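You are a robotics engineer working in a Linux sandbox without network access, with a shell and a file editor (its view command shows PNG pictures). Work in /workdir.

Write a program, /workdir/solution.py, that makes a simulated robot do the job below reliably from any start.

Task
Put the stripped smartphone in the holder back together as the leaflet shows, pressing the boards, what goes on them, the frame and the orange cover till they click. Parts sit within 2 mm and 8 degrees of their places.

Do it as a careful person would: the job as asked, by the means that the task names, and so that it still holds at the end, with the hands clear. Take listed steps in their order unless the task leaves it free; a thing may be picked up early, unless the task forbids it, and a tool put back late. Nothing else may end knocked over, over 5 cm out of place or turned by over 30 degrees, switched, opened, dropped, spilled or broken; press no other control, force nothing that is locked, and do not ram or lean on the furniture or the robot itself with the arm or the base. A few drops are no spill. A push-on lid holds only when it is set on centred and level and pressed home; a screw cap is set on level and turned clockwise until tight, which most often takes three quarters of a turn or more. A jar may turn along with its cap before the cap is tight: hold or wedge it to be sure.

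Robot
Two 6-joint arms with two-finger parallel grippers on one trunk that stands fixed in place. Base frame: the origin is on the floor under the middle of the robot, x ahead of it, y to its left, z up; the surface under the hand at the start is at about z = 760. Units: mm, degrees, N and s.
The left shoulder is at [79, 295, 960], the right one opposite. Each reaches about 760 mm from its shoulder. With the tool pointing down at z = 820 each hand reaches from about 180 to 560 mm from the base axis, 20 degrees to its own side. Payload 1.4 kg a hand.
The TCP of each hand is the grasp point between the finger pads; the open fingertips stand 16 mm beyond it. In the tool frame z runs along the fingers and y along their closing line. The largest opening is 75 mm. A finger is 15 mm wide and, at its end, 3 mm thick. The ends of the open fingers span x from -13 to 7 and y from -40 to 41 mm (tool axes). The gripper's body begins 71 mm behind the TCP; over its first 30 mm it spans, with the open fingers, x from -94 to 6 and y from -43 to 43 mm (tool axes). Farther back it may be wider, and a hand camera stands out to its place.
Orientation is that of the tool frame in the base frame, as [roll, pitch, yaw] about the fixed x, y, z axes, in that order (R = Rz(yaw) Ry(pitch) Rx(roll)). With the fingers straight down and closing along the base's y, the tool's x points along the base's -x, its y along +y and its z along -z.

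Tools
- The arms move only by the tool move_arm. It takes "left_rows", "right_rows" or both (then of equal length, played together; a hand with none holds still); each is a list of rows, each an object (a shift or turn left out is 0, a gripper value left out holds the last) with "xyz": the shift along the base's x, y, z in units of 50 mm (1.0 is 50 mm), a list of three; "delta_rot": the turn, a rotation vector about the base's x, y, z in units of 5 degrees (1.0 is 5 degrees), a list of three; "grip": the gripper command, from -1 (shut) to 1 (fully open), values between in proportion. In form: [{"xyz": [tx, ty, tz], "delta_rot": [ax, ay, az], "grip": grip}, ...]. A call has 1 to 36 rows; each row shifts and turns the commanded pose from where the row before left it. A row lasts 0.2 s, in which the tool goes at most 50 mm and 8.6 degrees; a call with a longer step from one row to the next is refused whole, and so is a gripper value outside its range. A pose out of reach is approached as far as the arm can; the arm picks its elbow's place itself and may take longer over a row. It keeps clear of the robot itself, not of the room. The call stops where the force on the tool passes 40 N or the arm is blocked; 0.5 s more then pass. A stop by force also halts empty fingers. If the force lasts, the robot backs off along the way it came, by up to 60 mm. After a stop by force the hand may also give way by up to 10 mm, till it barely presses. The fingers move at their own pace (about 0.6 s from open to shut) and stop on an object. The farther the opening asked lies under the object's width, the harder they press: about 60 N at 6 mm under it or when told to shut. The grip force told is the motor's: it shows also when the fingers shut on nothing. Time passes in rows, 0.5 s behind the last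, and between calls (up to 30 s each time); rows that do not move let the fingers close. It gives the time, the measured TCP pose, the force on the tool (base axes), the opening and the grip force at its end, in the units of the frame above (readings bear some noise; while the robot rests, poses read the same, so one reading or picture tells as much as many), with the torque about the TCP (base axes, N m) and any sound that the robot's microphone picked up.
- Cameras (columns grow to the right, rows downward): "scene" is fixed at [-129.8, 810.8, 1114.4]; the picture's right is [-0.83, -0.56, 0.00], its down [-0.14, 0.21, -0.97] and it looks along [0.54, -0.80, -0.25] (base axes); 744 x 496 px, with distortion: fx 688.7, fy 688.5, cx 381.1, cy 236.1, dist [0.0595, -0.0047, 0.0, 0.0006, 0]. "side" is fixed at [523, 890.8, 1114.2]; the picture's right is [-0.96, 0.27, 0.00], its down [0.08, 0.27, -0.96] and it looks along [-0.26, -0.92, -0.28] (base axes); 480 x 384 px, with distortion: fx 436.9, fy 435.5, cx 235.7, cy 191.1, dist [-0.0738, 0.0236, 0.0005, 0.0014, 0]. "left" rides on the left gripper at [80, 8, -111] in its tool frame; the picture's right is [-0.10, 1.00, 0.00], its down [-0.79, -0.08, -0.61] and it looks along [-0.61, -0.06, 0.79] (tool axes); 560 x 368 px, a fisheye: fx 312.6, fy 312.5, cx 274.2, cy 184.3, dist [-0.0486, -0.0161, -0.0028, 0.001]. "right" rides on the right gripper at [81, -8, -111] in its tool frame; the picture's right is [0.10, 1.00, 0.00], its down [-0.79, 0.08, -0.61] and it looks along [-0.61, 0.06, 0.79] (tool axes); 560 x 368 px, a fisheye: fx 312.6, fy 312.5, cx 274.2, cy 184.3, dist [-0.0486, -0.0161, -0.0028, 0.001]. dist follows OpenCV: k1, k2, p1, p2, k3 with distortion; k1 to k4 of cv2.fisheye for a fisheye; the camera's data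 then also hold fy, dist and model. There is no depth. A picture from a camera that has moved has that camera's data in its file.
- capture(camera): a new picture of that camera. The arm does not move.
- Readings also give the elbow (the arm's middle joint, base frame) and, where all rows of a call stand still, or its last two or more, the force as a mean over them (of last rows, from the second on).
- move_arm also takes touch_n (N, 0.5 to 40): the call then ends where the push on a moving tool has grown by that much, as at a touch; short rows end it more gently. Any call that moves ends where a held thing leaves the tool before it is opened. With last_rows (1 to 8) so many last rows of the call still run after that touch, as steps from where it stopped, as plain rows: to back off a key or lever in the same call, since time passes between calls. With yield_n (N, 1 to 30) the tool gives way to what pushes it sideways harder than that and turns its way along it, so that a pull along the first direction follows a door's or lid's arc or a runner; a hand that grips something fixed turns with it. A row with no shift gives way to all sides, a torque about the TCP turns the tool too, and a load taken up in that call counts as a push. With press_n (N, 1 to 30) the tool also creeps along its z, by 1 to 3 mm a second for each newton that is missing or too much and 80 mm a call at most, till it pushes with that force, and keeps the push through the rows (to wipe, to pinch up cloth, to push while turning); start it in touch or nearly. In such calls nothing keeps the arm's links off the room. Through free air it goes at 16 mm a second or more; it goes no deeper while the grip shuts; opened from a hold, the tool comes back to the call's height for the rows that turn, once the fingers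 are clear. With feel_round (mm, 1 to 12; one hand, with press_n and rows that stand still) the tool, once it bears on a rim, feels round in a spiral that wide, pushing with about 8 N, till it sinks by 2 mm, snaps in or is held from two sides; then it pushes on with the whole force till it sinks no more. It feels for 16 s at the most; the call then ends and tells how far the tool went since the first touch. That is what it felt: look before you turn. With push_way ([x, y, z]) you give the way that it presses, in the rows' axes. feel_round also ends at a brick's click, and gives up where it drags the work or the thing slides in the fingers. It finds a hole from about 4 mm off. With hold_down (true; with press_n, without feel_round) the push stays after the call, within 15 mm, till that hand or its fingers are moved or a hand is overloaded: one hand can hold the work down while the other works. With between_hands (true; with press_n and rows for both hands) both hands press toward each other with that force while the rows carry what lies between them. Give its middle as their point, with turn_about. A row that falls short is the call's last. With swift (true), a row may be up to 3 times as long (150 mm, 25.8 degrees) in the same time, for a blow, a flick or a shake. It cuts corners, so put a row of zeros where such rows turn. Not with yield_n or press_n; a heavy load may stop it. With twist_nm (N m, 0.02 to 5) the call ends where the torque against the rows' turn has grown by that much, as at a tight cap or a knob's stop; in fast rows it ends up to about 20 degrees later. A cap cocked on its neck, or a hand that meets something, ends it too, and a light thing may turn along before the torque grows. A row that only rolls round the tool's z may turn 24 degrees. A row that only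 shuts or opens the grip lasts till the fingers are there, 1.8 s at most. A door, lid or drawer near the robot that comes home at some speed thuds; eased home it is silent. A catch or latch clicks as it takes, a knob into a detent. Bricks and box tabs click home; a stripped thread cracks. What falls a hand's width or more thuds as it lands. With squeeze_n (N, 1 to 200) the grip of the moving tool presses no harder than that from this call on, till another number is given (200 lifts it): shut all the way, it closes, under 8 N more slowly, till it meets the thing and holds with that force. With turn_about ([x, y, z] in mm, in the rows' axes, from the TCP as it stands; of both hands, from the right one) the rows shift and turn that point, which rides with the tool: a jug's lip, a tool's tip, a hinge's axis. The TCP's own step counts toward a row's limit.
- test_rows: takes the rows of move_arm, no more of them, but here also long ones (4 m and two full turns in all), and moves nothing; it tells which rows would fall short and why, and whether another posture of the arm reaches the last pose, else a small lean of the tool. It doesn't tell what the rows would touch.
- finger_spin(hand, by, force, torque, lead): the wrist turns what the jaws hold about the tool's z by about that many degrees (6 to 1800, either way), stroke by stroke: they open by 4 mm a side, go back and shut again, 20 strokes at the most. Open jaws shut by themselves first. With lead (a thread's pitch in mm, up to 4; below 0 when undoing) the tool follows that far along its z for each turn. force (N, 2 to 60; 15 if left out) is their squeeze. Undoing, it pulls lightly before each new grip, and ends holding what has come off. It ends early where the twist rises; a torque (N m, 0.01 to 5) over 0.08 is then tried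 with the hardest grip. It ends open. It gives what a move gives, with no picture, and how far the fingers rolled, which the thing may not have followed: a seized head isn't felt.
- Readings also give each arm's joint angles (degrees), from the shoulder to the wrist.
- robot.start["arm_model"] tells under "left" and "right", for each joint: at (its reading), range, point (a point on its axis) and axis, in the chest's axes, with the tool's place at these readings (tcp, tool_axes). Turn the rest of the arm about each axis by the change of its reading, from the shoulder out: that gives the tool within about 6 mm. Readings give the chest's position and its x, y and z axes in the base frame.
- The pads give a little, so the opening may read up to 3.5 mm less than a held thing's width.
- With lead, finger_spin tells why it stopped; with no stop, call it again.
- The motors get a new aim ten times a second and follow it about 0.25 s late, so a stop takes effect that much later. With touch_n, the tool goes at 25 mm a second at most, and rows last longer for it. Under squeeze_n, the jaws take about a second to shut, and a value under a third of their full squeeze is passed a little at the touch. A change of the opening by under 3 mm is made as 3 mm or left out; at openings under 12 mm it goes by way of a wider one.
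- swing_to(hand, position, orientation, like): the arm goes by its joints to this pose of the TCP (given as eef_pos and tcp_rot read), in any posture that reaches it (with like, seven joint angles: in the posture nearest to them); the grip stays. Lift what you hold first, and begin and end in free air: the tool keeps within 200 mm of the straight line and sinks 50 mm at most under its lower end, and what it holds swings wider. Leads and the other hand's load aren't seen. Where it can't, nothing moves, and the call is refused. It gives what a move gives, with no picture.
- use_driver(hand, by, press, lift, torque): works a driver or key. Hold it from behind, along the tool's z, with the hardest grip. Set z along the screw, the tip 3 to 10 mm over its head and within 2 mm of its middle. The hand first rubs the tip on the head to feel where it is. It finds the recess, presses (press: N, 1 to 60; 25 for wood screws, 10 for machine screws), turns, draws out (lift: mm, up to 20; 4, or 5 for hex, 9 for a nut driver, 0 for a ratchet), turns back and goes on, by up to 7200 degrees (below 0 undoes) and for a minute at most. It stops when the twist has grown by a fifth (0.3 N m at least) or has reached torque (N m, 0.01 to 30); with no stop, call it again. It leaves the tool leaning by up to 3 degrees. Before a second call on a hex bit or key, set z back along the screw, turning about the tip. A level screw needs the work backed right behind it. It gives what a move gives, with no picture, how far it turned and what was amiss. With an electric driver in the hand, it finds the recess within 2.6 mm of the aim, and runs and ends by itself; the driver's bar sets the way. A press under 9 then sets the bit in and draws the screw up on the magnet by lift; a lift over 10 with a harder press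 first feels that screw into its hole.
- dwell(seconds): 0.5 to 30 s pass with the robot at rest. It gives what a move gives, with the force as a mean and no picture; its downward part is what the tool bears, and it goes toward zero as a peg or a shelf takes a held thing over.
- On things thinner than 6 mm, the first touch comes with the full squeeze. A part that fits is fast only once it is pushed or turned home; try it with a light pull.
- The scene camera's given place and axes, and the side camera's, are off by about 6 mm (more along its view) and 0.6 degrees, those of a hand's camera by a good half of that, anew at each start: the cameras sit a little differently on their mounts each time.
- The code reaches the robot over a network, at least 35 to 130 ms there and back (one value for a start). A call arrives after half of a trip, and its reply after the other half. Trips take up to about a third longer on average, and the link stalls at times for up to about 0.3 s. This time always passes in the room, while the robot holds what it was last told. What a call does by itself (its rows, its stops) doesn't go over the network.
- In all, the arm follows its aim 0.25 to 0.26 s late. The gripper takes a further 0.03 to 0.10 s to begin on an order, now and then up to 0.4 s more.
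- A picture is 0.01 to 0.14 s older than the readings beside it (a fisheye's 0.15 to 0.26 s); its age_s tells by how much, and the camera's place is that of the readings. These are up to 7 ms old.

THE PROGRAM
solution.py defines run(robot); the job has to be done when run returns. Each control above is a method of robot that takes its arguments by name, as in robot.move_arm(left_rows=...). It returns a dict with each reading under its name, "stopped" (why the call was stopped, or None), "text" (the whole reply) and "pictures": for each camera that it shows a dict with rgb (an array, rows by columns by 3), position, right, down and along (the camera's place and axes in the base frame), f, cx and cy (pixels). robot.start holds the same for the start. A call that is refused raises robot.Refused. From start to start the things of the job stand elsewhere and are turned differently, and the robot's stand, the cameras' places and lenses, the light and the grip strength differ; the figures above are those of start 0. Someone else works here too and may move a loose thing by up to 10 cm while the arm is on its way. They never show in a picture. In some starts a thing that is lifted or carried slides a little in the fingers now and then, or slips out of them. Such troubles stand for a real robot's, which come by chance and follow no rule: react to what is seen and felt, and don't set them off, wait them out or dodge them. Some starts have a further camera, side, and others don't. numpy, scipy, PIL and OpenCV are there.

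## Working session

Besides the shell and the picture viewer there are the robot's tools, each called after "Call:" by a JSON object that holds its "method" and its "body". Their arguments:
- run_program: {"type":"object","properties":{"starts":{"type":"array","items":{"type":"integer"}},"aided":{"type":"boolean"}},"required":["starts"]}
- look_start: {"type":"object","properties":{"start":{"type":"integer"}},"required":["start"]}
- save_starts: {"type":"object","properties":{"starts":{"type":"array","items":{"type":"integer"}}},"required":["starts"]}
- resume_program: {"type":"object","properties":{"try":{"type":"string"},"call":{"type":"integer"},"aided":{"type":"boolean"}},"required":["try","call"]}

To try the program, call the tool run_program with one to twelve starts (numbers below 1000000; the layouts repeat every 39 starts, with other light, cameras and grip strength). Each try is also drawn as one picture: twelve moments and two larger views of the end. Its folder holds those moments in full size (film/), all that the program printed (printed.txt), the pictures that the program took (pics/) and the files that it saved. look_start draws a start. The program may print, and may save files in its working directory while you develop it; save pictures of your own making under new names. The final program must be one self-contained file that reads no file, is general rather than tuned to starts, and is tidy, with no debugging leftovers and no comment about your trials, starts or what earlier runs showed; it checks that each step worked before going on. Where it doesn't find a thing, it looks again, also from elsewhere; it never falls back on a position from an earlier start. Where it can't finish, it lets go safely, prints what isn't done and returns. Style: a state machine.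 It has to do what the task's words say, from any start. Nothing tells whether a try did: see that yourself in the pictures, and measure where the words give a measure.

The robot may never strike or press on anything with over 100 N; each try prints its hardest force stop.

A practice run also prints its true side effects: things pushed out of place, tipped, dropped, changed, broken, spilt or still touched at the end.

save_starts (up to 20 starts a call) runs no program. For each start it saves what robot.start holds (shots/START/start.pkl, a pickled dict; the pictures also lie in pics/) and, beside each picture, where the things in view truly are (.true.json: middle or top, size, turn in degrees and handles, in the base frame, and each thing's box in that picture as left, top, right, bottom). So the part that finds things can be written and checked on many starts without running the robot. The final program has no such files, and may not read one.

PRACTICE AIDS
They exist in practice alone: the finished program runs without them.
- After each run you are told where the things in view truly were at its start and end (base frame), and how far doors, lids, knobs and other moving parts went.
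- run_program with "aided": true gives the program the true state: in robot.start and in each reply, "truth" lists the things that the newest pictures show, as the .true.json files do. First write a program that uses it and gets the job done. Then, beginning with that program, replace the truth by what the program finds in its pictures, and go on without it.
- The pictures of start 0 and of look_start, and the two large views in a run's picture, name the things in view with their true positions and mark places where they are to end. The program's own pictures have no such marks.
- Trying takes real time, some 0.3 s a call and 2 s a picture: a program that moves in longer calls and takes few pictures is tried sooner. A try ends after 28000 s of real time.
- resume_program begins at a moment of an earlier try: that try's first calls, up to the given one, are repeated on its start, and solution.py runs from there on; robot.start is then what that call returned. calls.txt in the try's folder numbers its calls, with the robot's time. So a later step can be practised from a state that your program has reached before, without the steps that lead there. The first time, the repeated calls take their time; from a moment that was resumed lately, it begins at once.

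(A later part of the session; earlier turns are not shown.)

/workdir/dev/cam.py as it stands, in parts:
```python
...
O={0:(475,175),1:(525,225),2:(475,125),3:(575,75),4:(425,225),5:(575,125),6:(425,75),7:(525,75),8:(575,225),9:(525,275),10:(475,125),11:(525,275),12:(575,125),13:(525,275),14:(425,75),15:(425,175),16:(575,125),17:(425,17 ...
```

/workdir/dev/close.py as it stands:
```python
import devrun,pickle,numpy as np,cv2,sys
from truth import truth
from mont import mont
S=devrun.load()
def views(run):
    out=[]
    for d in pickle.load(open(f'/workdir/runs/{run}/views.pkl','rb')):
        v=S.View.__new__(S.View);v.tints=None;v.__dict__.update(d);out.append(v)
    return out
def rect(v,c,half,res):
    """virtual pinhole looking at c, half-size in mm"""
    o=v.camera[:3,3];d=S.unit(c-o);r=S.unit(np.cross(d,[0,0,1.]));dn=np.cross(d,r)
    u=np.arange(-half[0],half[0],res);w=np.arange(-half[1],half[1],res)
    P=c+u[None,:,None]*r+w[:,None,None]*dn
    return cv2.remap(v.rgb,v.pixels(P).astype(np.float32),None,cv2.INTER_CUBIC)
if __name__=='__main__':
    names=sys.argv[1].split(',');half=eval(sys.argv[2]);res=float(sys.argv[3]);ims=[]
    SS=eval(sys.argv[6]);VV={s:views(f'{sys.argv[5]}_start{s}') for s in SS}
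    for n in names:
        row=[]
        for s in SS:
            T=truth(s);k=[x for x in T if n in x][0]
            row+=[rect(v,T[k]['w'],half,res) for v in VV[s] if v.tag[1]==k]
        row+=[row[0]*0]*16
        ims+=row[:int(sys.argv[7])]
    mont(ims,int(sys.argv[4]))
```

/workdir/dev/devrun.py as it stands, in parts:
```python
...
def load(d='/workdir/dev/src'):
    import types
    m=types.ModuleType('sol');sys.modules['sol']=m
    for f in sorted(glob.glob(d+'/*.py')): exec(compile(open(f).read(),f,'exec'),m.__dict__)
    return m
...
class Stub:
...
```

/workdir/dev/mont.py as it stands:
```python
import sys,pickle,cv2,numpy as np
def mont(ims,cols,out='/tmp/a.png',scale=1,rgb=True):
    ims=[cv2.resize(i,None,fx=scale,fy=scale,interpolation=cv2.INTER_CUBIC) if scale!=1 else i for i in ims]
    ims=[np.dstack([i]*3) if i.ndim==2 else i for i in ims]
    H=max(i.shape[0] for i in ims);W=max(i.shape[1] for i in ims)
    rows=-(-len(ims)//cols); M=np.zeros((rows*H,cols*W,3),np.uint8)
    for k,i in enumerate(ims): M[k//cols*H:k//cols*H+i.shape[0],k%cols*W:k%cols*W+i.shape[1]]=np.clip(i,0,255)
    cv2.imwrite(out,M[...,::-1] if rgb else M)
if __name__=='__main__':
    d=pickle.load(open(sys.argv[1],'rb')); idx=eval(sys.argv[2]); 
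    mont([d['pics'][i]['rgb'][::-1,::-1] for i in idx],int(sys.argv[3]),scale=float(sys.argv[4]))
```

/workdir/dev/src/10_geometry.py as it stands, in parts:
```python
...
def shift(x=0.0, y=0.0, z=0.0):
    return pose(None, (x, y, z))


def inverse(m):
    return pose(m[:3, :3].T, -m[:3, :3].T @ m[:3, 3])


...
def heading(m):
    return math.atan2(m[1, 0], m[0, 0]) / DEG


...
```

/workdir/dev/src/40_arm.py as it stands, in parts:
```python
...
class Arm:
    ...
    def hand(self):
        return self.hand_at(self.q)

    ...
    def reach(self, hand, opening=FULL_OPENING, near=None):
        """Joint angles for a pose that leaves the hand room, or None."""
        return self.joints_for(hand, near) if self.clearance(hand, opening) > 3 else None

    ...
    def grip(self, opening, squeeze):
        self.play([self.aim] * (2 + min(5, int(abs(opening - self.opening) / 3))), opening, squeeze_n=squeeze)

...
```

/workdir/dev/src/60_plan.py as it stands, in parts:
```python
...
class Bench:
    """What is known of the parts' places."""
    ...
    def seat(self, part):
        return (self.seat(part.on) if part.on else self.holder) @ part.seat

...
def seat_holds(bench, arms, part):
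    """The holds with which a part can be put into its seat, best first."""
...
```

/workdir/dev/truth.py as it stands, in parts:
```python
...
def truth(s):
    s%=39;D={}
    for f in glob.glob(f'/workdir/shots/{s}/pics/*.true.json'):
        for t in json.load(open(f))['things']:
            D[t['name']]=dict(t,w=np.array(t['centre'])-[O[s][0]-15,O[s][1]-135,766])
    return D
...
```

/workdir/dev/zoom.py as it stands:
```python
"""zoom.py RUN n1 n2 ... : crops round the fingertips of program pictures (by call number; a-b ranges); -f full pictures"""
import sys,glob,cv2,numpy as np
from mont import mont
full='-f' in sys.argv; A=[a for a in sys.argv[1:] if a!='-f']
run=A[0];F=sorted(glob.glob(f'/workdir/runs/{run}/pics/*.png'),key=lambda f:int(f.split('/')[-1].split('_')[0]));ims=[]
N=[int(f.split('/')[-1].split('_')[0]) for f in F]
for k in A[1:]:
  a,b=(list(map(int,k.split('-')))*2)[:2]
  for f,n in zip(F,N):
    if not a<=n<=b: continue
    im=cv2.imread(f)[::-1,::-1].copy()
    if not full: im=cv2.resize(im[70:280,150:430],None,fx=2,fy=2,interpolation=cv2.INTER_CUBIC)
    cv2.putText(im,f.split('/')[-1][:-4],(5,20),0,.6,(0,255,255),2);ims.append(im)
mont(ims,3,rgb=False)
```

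View /tmp/a.png

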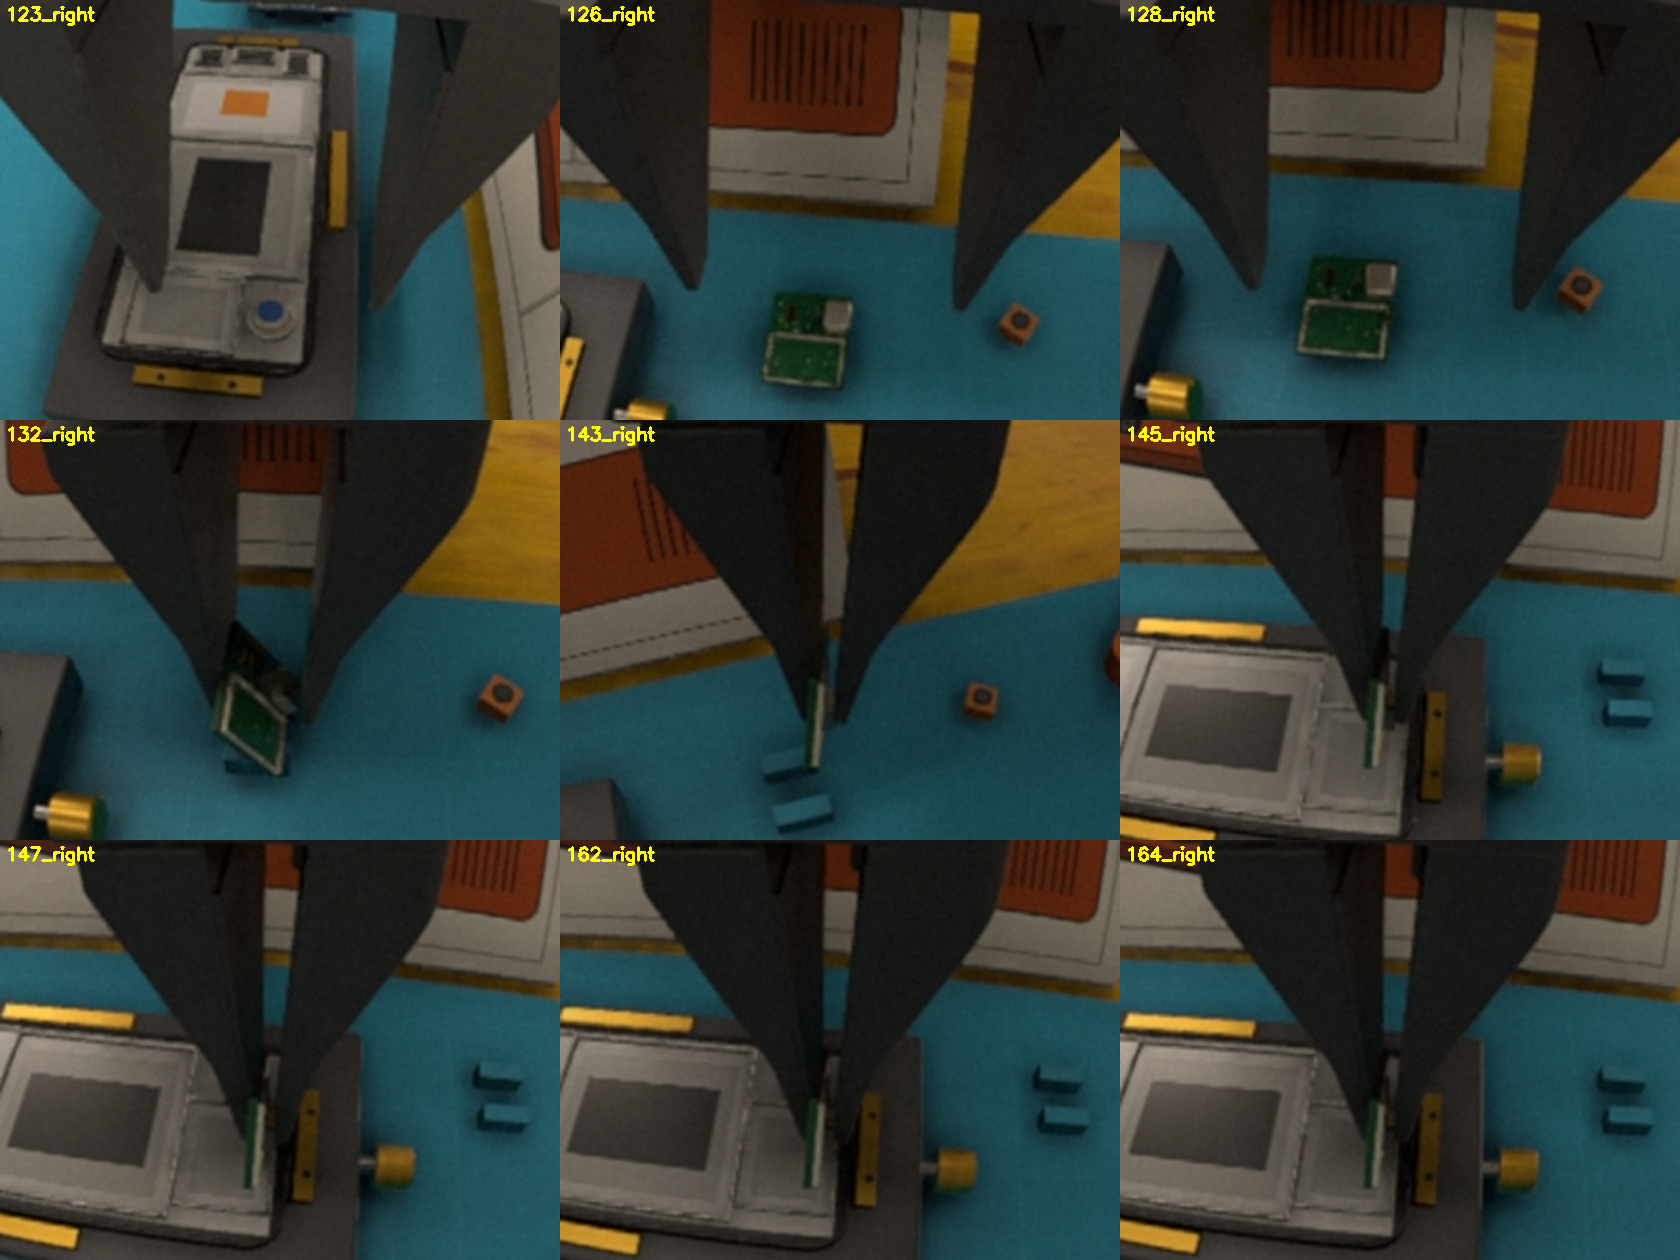

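```bash
cd /workdir/runs; grep -n -A6 "^charging" 021_start8/log.txt | cut -c1-170; grep -n -A6 "^logic" 021_start30/log.txt 021_start4/log.txt 021_start10/log.txt 021_start5/log.txt| cut -c1-190; cd ../dev; python3 -c "
from truth import truth
import json
for n,t in truth(0).items(): print(n,{k:v for k,v in t.items() if k not in('name','w','box')})" | cut -c1-260
```

```text
23:charging board right bearing 0 lean 38 t 173.2
24-  touch 0.22 -1.68 [-4.  -2.9  5.2] [ 29.48  58.94  66.35  18.36 108.62  21.21]
25-  at grasp True 9 [ 0.5  -0.49  0.33  0.29  0.13 -0.12]
26-  shut 19.8 [ 0.28 -0.38  0.24  0.27  0.11 -0.11]
27-  held 0.28 [-0.58 -0.31 -0.19  0.15  0.7   0.53] vs plan [-0.36 -0.31  0.42  0.15  0.7   0.53]
28-  q [ 38.82  59.98  53.49  31.48 113.59  29.  ] t 206.3
29-   held 0.26 [-1.51 -0.05 -0.18]
021_start30/log.txt:23:logic board left bearing 0 lean 30 t 151.7
021_start30/log.txt-24-  touch 0.43 -1.19 [-6.8  0.2  4.6] [ 8.88 52.58 76.23 20.78 94.38  4.19]
021_start30/log.txt-25-  at grasp True 5 [-0.08  0.34 -0.25  0.06 -0.31 -0.11]
021_start30/log.txt-26-  shut 33.8 [-0.13  0.34 -0.33  0.06 -0.31 -0.11]
021_start30/log.txt-27-  held 0.24 [-1.06 -0.02  0.08 -0.19  1.71  0.77] vs plan [-1.12 -0.02 -0.32 -0.19  1.71  0.77]
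021_start30/log.txt-28-  q [ 21.02  52.82  65.25  31.32 100.19  14.73] t 177.6
021_start30/log.txt-29-   held 0.23 [-0.21  0.    0.15]
--
021_start4/log.txt:3:logic board left bearing 90 lean 0 t 45.0
021_start4/log.txt-4-  touch 0.04 -0.45 [0.3 0.1 5.6] [  5.32  33.7  108.62  37.9   90.95  95.82]
021_start4/log.txt-5-  at grasp True 6 [ 0.38 -1.09 -0.49 -0.04 -0.16 -0.08]
021_start4/log.txt-6-  shut 49.0 [ 0.08 -1.01 -0.48 -0.07 -0.14 -0.16]
021_start4/log.txt-7-  held 0.63 [ 0.16 -0.02  0.13  0.62 -0.63  0.1 ] vs plan [ 0.16  0.31 -0.36  0.62 -0.63  0.1 ]
021_start4/log.txt-8-  q [ 21.45  30.78 103.49  44.63  90.54 112.17] t 75.7
021_start4/log.txt-9-   held 0.64 [ 0.02 -0.12  0.09]
--
021_start10/log.txt:23:logic board left bearing -90 lean 10 t 148.9
021_start10/log.txt-24-  touch 4.84 4.09 [ 0.6 -1.7  7.1] [ 24.4   49.43  77.35  49.95  81.4  -61.98]
021_start10/log.txt-25-  at grasp True 5 [-0.29  0.99 -0.2   0.23 -0.28 -0.12]
021_start10/log.txt-26-  shut 0.0 [-0.18  1.09 -0.22  0.22 -0.28 -0.19]
021_start10/log.txt-27-  empty
--
021_start5/log.txt:5:logic board left bearing 90 lean -30 t 53.7
021_start5/log.txt-6-  touch 2.57 -0.86 [-7.3  1.   5.7] [ 5.38 71.68 46.59 58.73 59.71 96.73]
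021_start5/log.txt-7-  at grasp False 10 [ 1.76 -1.67 -1.78 -1.28 -0.24  0.68]
021_start5/log.txt-8-  shut 48.6 [ 2.42 -1.73 -2.94 -1.34 -0.31  0.7 ]
021_start5/log.txt-9-  held 0.43 [ 0.23  1.17  0.23 -0.27 -0.36  0.68] vs plan [ 0.23  1.68 -2.21 -0.27 -0.36  0.68]
021_start5/log.txt-10-  q [ 16.72  66.95  48.71  54.15  59.59 110.32] t 93.6
021_start5/log.txt-11-   held 0.45 [ 0.   -0.01  0.09]
earpiece {'centre': [492.0, 318.0, 769.0], 'size': [7.0, 14.0, 6.0], 'yaw': 104.0, 'tilt': 0, 'foot_top_z': [766.0, 771.0]}
selfie camera {'centre': [405.0, -130.0, 769.0], 'size': [9.0, 9.0, 6.0], 'yaw': 54.0, 'tilt': 0, 'foot_top_z': [766.0, 771.0]}
headphone module {'centre': [312.0, -162.0, 769.0], 'size': [13.0, 8.0, 6.0], 'yaw': -109.0, 'tilt': 0, 'foot_top_z': [766.0, 772.0]}
vibration motor {'centre': [362.0, 91.0, 769.0], 'size': [10.0, 10.0, 6.0], 'yaw': 52.0, 'tilt': 0, 'foot_top_z': [766.0, 771.0]}
slim battery {'centre': [483.0, -216.0, 769.0], 'size': [52.0, 48.0, 6.0], 'yaw': -177.0, 'tilt': 0, 'foot_top_z': [766.0, 772.0]}
logic board {'centre': [475.0, 175.0, 776.0], 'size': [35.0, 50.0, 7.0], 'yaw': -90.0, 'tilt': 0, 'foot_top_z': [773.0, 779.0]}
charging board {'centre': [490.0, -95.0, 776.0], 'size': [22.0, 28.0, 6.0], 'yaw': -90.0, 'tilt': 0, 'foot_top_z': [773.0, 779.0]}
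main camera {'centre': [452.0, 376.0, 766.0], 'size': [12.0, 12.0, 7.0], 'yaw': 7.0, 'tilt': 37, 'foot_top_z': [760.0, 773.0]}
wide camera {'centre': [476.0, 225.0, 769.0], 'size': [10.0, 10.0, 6.0], 'yaw': -7.0, 'tilt': 0, 'foot_top_z': [766.0, 772.0]}
shield can {'centre': [310.0, 175.0, 775.0], 'size': [14.0, 15.0, 4.0], 'yaw': -90.0, 'tilt': 0, 'foot_top_z': [773.0, 777.0]}
sim reader {'centre': [310.0, 55.0, 775.0], 'size': [15.0, 13.0, 4.0], 'yaw': -90.0, 'tilt': 0, 'foot_top_z': [773.0, 777.0]}
loudspeaker {'centre': [528.0, 175.0, 769.0], 'size': [18.0, 12.0, 6.0], 'yaw': 100.0, 'tilt': 0, 'foot_top_z': [766.0, 772.0]}
link strip {'centre': [292.0, 224.0, 769.0], 'size': [73.0, 7.0, 5.0], 'yaw': 39.0, 'tilt': 0, 'foot_top_z': [766.0, 771.0]}
connector clip {'centre': [363.0, -35.0, 775.0], 'size': [9.0, 30.0, 4.0], 'yaw': -90.0, 'tilt': 0, 'foot_top_z': [773.0, 776.0]}
mid frame {'centre': [385.0, 354.0, 771.0], 'size': [137.0, 56.0, 11.0], 'yaw': 103.0, 'tilt': 0, 'foot_top_z': [766.0, 777.0]}
rear cover {'centre': [403.0, -229.0, 771.0], 'size': [140.0, 59.0, 11.0], 'yaw': -99.0, 'tilt': 0, 'foot_top_z': [766.0, 777.0]}
```

```bash
cd /workdir/dev; grep -n "" ../runs/021_start8/calls.txt | grep -i capture | awk '{print $1,$2,$3}' | sed -n 24,40p | tr '\n' ';'; python3 zoom.py 021_start8 115-160
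```

```text
91:91 138.5 s;93:93 140.4 s;97:97 146.1 s;104:104 156.3 s;106:106 158.1 s;112:112 166.8 s;115:115 178.1 s;118:118 181.0 s;122:122 187.8 s;134:134 203.8 s;136:136 206.5 s;141:141 211.9 s;152:152 228.4 s;154:154 230.3 s;161:161 239.9 s;168:168 250.9 s;170:170 252.9 s;
```

View /tmp/a.png

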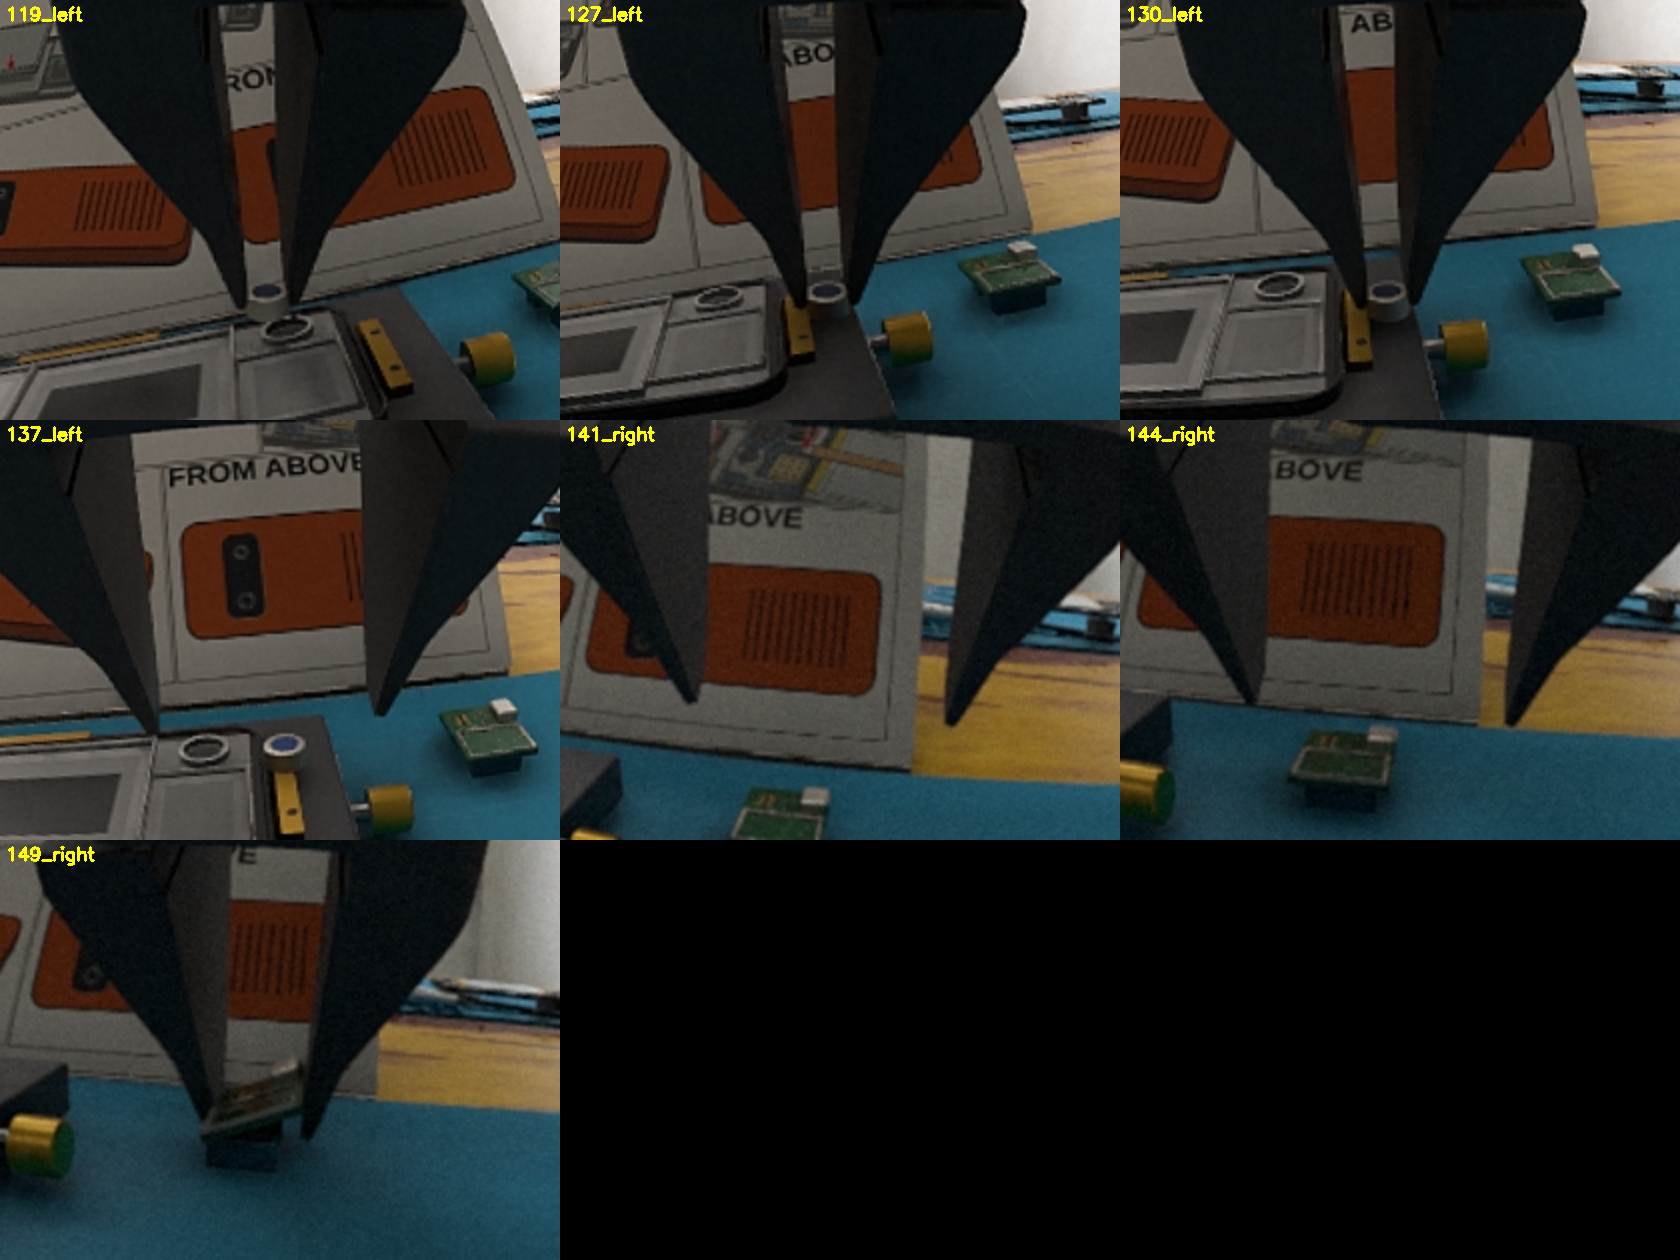

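```bash
cd /workdir/dev; cat > t_seat.py <<'EOF'
from pre import *
from cam import O
for s in map(int,sys.argv[1:]):
    st=pickle.load(open(f'/workdir/shots/{s}/start.pkl','rb'))
    arms=[Arm(devrun.Stub(st),n) for n in('left','right')]
    for a in arms:a.base=inverse(shift(O[s][0]-15,O[s][1]-135,766))
    b=Bench();print('start',s,O[s])
    for p in b.parts:
        H=seat_holds(b,arms,p)
        d=lambda h:(h.arm.name[0],h.grasp.grip.axis,round(heading(h.grasp.hand@FINGERS_DOWN)),h.grasp.lean,round(h.cost,1),len(h.ways),'J3',round(h.arm.reach(b.seat(p)@h.grasp.hand,20)[2]/DEG),h.grasp.hand[:2,3].round().tolist())
        ax=[[h for h in H if h.grasp.grip.axis==k] for k in (0,1)]
        print(f'{p.name:18}',len(H),*[d(x[0]) if x else None for x in ax])
        b.poses[p]=b.seat(p)
EOF
python3 -c "
from cam import O
print({s:tuple(O[s]) for s in range(39)})"; (python3 t_seat.py 30 31 > /tmp/o1 & python3 t_seat.py 36 5 >/tmp/o2; wait); cat /tmp/o1 /tmp/o2; cat t_find.py
```

```text
{0: (475, 175), 1: (525, 225), 2: (475, 125), 3: (575, 75), 4: (425, 225), 5: (575, 125), 6: (425, 75), 7: (525, 75), 8: (575, 225), 9: (525, 275), 10: (475, 125), 11: (525, 275), 12: (575, 125), 13: (525, 275), 14: (425, 75), 15: (425, 175), 16: (575, 125), 17: (425, 175), 18: (575, 125), 19: (575, 175), 20: (525, 175), 21: (525, 125), 22: (575, 125), 23: (475, 125), 24: (475, 225), 25: (525, 125), 26: (475, 225), 27: (475, 125), 28: (425, 225), 29: (525, 175), 30: (625, 225), 31: (625, 175), 32: (425, 75), 33: (625, 225), 34: (525, 175), 35: (475, 225), 36: (625, 125), 37: (575, 225), 38: (525, 125)}
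start 30 (625, 225)
headphone module   10 None ('l', 1, 0, 30, np.float64(-2.2), 2, 'J3', 48, [-4.0, 0.0])
selfie camera      14 None ('l', 1, 0, 30, np.float64(-1.5), 3, 'J3', 67, [-4.0, 0.0])
earpiece           6 None ('l', 1, 0, 30, np.float64(-1.4), 3, 'J3', 59, [-4.0, 0.0])
vibration motor    5 None ('l', 1, 0, 38, np.float64(0.1), 2, 'J3', 36, [-6.0, 0.0])
charging board     4 None ('l', 1, 0, 38, np.float64(-0.8), 3, 'J3', 47, [1.0, -8.0])
logic board        14 None ('l', 1, 0, 30, np.float64(1.1), 4, 'J3', 65, [-27.0, 0.0])
sim reader         10 None ('l', 1, 0, 38, np.float64(-0.1), 4, 'J3', 63, [-6.0, 0.0])
shield can         8 None ('l', 1, 0, 30, np.float64(-0.5), 3, 'J3', 58, [-4.0, 0.0])
wide camera        10 None ('l', 1, 0, 30, np.float64(-0.9), 2, 'J3', 47, [-4.0, 0.0])
main camera        12 None ('l', 1, 0, 30, np.float64(-0.4), 3, 'J3', 62, [-4.0, 0.0])
loudspeaker        9 None ('l', 1, 0, 38, np.float64(-1.6), 3, 'J3', 57, [-6.0, 0.0])
battery            5 None ('l', 1, 0, 38, np.float64(-1.7), 4, 'J3', 62, [-6.0, 0.0])
link strip         0 None None
connector clip     8 None ('l', 1, 0, 30, np.float64(-0.0), 2, 'J3', 52, [-9.0, 0.0])
mid frame          0 None None
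rear cover         0 None None
start 31 (625, 175)
headphone module   10 None ('l', 1, 0, 38, np.float64(-1.8), 3, 'J3', 58, [-6.0, 0.0])
selfie camera      9 None ('l', 1, 0, 30, np.float64(-1.4), 3, 'J3', 58, [-4.0, 0.0])
earpiece           6 None ('l', 1, 0, 30, np.float64(-1.0), 3, 'J3', 48, [-4.0, 0.0])
vibration motor    2 None ('r', 1, 0, 38, np.float64(2.9), 2, 'J3', 24, [-8.0, 0.0])
charging board     4 None ('r', 1, 0, 38, np.float64(-0.4), 3, 'J3', 43, [1.0, -8.0])
logic board        7 None ('l', 1, 0, 30, np.float64(1.2), 4, 'J3', 54, [-27.0, 0.0])
sim reader         5 None ('l', 1, 0, 38, np.float64(0.2), 3, 'J3', 51, [-6.0, 0.0])
shield can         8 None ('l', 1, 0, 38, np.float64(-0.1), 4, 'J3', 64, [-6.0, 0.0])
wide camera        8 None ('l', 1, 0, 38, np.float64(-0.3), 3, 'J3', 57, [-6.0, 0.0])
main camera        10 None ('l', 1, 0, 30, np.float64(-0.2), 2, 'J3', 50, [-4.0, 0.0])
loudspeaker        10 None ('r', 1, 0, 38, np.float64(-1.3), 2, 'J3', 49, [-6.0, 0.0])
battery            3 None ('l', 1, 0, 38, np.float64(-1.0), 3, 'J3', 46, [-6.0, 0.0])
link strip         0 None None
connector clip     7 None ('l', 1, 0, 38, np.float64(0.5), 3, 'J3', 59, [-11.0, 0.0])
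mid frame          0 None None
rear cover         0 None None
start 36 (625, 125)
headphone module   5 None ('l', 1, 0, 38, np.float64(-1.2), 2, 'J3', 43, [-6.0, 0.0])
selfie camera      9 None ('l', 1, 0, 38, np.float64(-0.9), 3, 'J3', 63, [-6.0, 0.0])
earpiece           4 None ('l', 1, 0, 38, np.float64(-0.8), 3, 'J3', 55, [-6.0, 0.0])
vibration motor    5 None ('r', 1, 0, 38, np.float64(-1.0), 2, 'J3', 49, [-6.0, 0.0])
charging board     8 None ('r', 1, 0, 38, np.float64(-1.5), 4, 'J3', 60, [1.0, -8.0])
logic board        7 None ('l', 1, 0, 38, np.float64(1.5), 4, 'J3', 57, [-29.0, 0.0])
sim reader         3 None ('l', 1, 0, 38, np.float64(3.3), 2, 'J3', 25, [-6.0, 0.0])
shield can         8 None ('l', 1, 0, 38, np.float64(0.2), 3, 'J3', 49, [-6.0, 0.0])
wide camera        5 None ('l', 1, 0, 38, np.float64(0.5), 2, 'J3', 41, [-8.0, 0.0])
main camera        7 None ('l', 1, 0, 38, np.float64(0.4), 3, 'J3', 55, [-6.0, 0.0])
loudspeaker        10 None ('r', 1, 0, 30, np.float64(-1.7), 2, 'J3', 44, [-4.0, 0.0])
battery            3 None ('r', 1, 0, 38, np.float64(-1.0), 3, 'J3', 46, [-6.0, 0.0])
link strip         0 None None
connector clip     6 None ('l', 1, 0, 38, np.float64(1.6), 2, 'J3', 41, [-11.0, 0.0])
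mid frame          0 None None
rear cover         0 None None
start 5 (575, 125)
headphone module   18 ('l', 0, 90, -30, np.float64(-2.4), 2, 'J3', 35, [0.0, 2.0]) ('l', 1, 0, 30, np.float64(-2.4), 2, 'J3', 52, [-4.0, 0.0])
selfie camera      37 ('l', 0, 90, -15, np.float64(-3.0), 2, 'J3', 49, [0.0, 0.0]) ('l', 1, 0, 20, np.float64(-1.8), 2, 'J3', 45, [-1.0, 0.0])
earpiece           25 ('l', 0, 90, -30, np.float64(-1.6), 3, 'J3', 50, [0.0, 2.0]) ('l', 1, 0, 30, np.float64(-1.4), 3, 'J3', 62, [-4.0, 0.0])
vibration motor    17 ('r', 0, -90, -30, np.float64(-1.6), 2, 'J3', 38, [0.0, -2.0]) ('r', 1, 0, 30, np.float64(-1.5), 3, 'J3', 57, [-4.0, 0.0])
charging board     28 ('r', 0, -90, -30, np.float64(-1.9), 4, 'J3', 52, [7.0, -10.0]) ('r', 1, 0, 30, np.float64(-2.1), 4, 'J3', 66, [3.0, -8.0])
logic board        34 ('l', 0, 90, -30, np.float64(-3.5), 3, 'J3', 46, [0.0, 2.0]) ('l', 1, 0, 30, np.float64(1.1), 4, 'J3', 63, [-27.0, 0.0])
sim reader         17 ('l', 0, 90, -30, np.float64(4.5), 2, 'J3', 29, [0.0, -1.0]) ('l', 1, 0, 38, np.float64(-0.1), 4, 'J3', 61, [-6.0, 0.0])
shield can         23 ('l', 0, -90, 38, np.float64(1.8), 2, 'J3', 42, [-0.0, 3.0]) ('l', 1, 0, 30, np.float64(-0.5), 3, 'J3', 56, [-4.0, 0.0])
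wide camera        19 ('l', 0, 90, -30, np.float64(-0.9), 2, 'J3', 37, [0.0, 4.0]) ('l', 1, 0, 30, np.float64(-1.0), 2, 'J3', 49, [-4.0, 0.0])
main camera        48 ('l', 0, 90, -30, np.float64(-3.8), 3, 'J3', 56, [0.0, 2.0]) ('l', 1, 0, 30, np.float64(-0.4), 3, 'J3', 61, [-4.0, 0.0])
loudspeaker        38 ('r', 0, -90, -30, np.float64(-3.4), 4, 'J3', 60, [0.0, -2.0]) ('r', 1, 0, 20, np.float64(-2.3), 2, 'J3', 47, [-1.0, 0.0])
battery            21 ('r', 0, -90, -30, np.float64(-3.0), 4, 'J3', 47, [0.0, -2.0]) ('r', 1, 0, 30, np.float64(-2.1), 4, 'J3', 54, [-4.0, 0.0])
link strip         22 ('r', 0, -90, -30, np.float64(1.9), 2, 'J3', 46, [0.0, -2.0]) None
connector clip     27 ('l', 0, 90, -30, np.float64(-1.7), 3, 'J3', 42, [0.0, 2.0]) ('l', 1, 0, 30, np.float64(0.0), 2, 'J3', 49, [-9.0, 0.0])
mid frame          16 ('r', 0, -90, -30, np.float64(-4.8), 3, 'J3', 44, [0.0, -1.0]) None
rear cover         16 ('r', 0, -90, -30, np.float64(-1.6), 3, 'J3', 44, [0.0, -1.0]) None
from close import *
import time
np.set_printoptions(precision=2,suppress=True,linewidth=200)
parts=S.make_parts()
for key,part in zip('headphone selfie earpiece motor charging logic sim shield wide main loud battery strip clip frame cover'.split(),parts):
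    D,_=pickle.load(open(f'pba_{key}.pkl','rb'));R=[];t=time.time()
    for d,p in D:
        v=S.View.__new__(S.View);v.tints=None;v.__dict__.update(d)
        plan=S.Plan(v,p[:3,3],part.radius+25,.5 if part.radius<20 else 1)
        n=360/part.symmetry
        sc,q=S.search(plan,part,p[:3,3]+[3,-2,0],8,np.arange(0,n,min(15,200/part.radius)))
        f=S.fit_part([v],part,q,S.certainty([1.5,1.5,.3],[.3,.3,6]))
        e=lambda q:(np.linalg.norm((q-p)[:2,3]),abs((S.heading(q)-S.heading(p)+n/2)%n-n/2))
        oth=max((S.search(plan,o,p[:3,3],4,np.arange(0,360/o.symmetry,15))[0]*min(1,o.half.prod()/part.half.prod()),o.name[:4]) for o in parts if o is not part and o.radius<2*part.radius) if len(R)%4==0 else (-9,'')
        R.append((sc,*e(q),*e(f.pose),f.share,*oth))
    A=np.array([r[:-1] for r in R]);print(f'{key:9s}',len(part.samples),'score',np.percentile(A[:,0],[0,10,50]),'coarse',np.percentile(A[:,1:3],[50,90],axis=0).T.ravel(),'fine',np.percentile(A[:,3:5],[50,90],axis=0).T.ravel(),'share',np.percentile(A[:,5],[10,50]),'rival %.1f %s'%max((r[-2]-r[0],r[-1]) for r in R))
```

```bash
cd /workdir/dev; cat leaf.py | head -40; cat ortho.py fuse.py | head -60; ls ../runs/021_start4 ../runs/021_start4/film | head -40
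```

```text
from cam import *
from mont import mont
import pickle
d=pickle.load(open('../runs/007_start28/x.pkl','rb'))
o=np.array([425,225,0.]);up=np.array([0.5,0,0.866]);B=o+[68,120,765]
ims=[];s=0.2
for i in range(0,len(d['pics']),2):
    p=d['pics'][i];row,c=p['tag']
    im=ortho(p,campose(p),B+up*(row+50)+[0,-84*c+8,0],[0,-s,0],-up*s,500,500).astype(np.float32)
    im=im*(215/np.percentile(im,90))
    im=im+1.2*(im-cv2.GaussianBlur(im,(0,0),3))
    ims.append(im)
mont([ims[i] for i in (1,2,3,4,9,8)],3,'/tmp/a.png');mont([ims[i] for i in (7,6,5,10,11,0)],3,'/tmp/b.png')
from close import *
import warnings;warnings.simplefilter('ignore')
def fuse(V,box,z,s,M=np.eye(4),maxang=48,maxd=230):
    x=np.arange(box[1],box[0],-s);y=np.arange(box[3],box[2],-s);G=np.stack(np.broadcast_arrays(x[:,None],y[None],z),-1);ims=[]
    for v in V:
        Mv=M(v) if callable(M) else M
        c=v.camera[:3,3]-S.apply(Mv,G.mean((0,1)))
        if c[2]/np.linalg.norm(c)<np.cos(np.radians(maxang)) or np.linalg.norm(c)>maxd: continue
        px=v.pixels(S.apply(Mv,G));m=v.shows(px)
        if m.mean()<.3: continue
        im=cv2.remap(v.rgb.astype(np.float32),px.astype(np.float32),None,cv2.INTER_CUBIC);im[~m]=np.nan;ims.append(im)
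    im=np.nan_to_num(np.nanmedian(ims,0)).astype(np.float32);print(len(ims),'views')
    im=im+1.2*(im-cv2.GaussianBlur(im,(0,0),.6/s))
    return np.clip(im,0,255).astype(np.uint8)
def ticks(im,box,s,g=5):
    for k in np.arange(np.ceil(box[2]/g),box[3]/g)*g:
        u=int(round((box[3]-k)/s));cv2.line(im,(u,0),(u,8),(255,0,0));cv2.putText(im,'%d'%k,(u-10,20),0,.35,(255,255,0))
    for k in np.arange(np.ceil(box[0]/g),box[1]/g)*g:
        u=int(round((box[1]-k)/s));cv2.line(im,(0,u),(8,u),(255,0,0));cv2.putText(im,'%d'%k,(10,u+4),0,.35,(255,255,0))
def box_on(im,box,s,c,h,col=(255,0,255)):
    cv2.rectangle(im,*[(int(round((box[3]-c[1]-k*h[1])/s)),int(round((box[1]-c[0]-k*h[0])/s))) for k in(1,-1)],col,1)
if __name__=='__main__':
    V=[v for r in ('011_start4','011_start32','011_start10','010_start4','010_start32') for v in views(r) if getattr(v,'located',0)]
    box=(-33,33,-74,74);s=.09;im=fuse(V,box,21.0,s);ticks(im,box,s)
    for p in S.make_parts()[:12]:
        if not p.on: box_on(im,box,s,p.seat[:2,3],p.half)
    cv2.imwrite('../pics/o.png',im[...,::-1])
from edge import *
from mont import mont
import pickle
def stack(V,x0,x1,y0,y1,z,s,maxang=50):
    nu,nv=int((y1-y0)/s),int((x1-x0)/s);ims=[];W=[]
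    for v in V:
        C=inv(v['M']);c=C[:3,3]-[(x0+x1)/2,(y0+y1)/2,z]
        if c[2]/np.linalg.norm(c)<np.cos(np.radians(maxang)): continue
        a=(C,[x1,y1,z],[0,-s,0],[-s,0,0],nu,nv)
        m=ortho(dict(v['p'],rgb=v['free'].astype(np.uint8)),*a,cv2.INTER_NEAREST)>0
        if m.mean()<0.3: continue
        im=ortho(v['p'],*a).astype(np.float32);im[~m]=np.nan;ims.append(im)
    return np.array(ims)
def consist(ims):
    g=np.log(ims.sum(3)+30);m=np.isfinite(g);g0=np.where(m,g,0).astype(np.float32)
    h=np.array([a-cv2.GaussianBlur(a,(0,0),4)/(cv2.GaussianBlur(b.astype(np.float32),(0,0),4)+1e-6) for a,b in zip(g0,m)]);h[~m]=np.nan
    return np.nanmean(np.nanmean(h,0)**2)/np.nanmean(h**2)
def grid(im,x1,y1,s,g=5):
    im=np.clip(im,0,255).astype(np.uint8).copy()
    for k in range(int(np.ceil((y1-im.shape[1]*s)/g)),int(y1//g)+1):
        u=int(round((y1-k*g)/s)); cv2.line(im,(u,0),(u,8),(255,0,0)); cv2.putText(im,str(k*g),(u-10,20),0,0.35,(255,255,0))
    for k in range(int(np.ceil((x1-im.shape[0]*s)/g)),int(x1//g)+1):
        u=int(round((x1-k*g)/s)); cv2.line(im,(0,u),(8,u),(255,0,0)); cv2.putText(im,str(k*g),(10,u+4),0,0.35,(255,255,0))
    return im
def sharp(im,sg,a=1.0): im=np.nan_to_num(im).astype(np.float32); return im+a*(im-cv2.GaussianBlur(im,(0,0),sg))
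if __name__=='__main__':
    import warnings;warnings.simplefilter('ignore')
    par,V=pickle.load(open('ba.pkl','rb'));V=[v for v in V if v['res']<0.2]
    for nm,box in (('logic',(-8,45,125,163)),('chg',(20,52,-160,-132))):
        print(nm,[(z,round(float(consist(stack(V,*box,z,0.3,60))),3)) for z in np.arange(-14,-5,1.)])
../runs/021_start4:
calls.txt
film
film.png
log.txt
pics
printed.txt
rec.pkl
solution.py
views.pkl

../runs/021_start4/film:
00_0s.png
01_23s.png
02_45s.png
03_64s.png
04_82s.png
05_100s.png
06_126s.png
07_155s.png
08_185s.png
09_224s.png
10_265s.png
11_305s.png
```

```bash
cd /workdir/dev; python3 leaf.py
```

```text
(no output)
```

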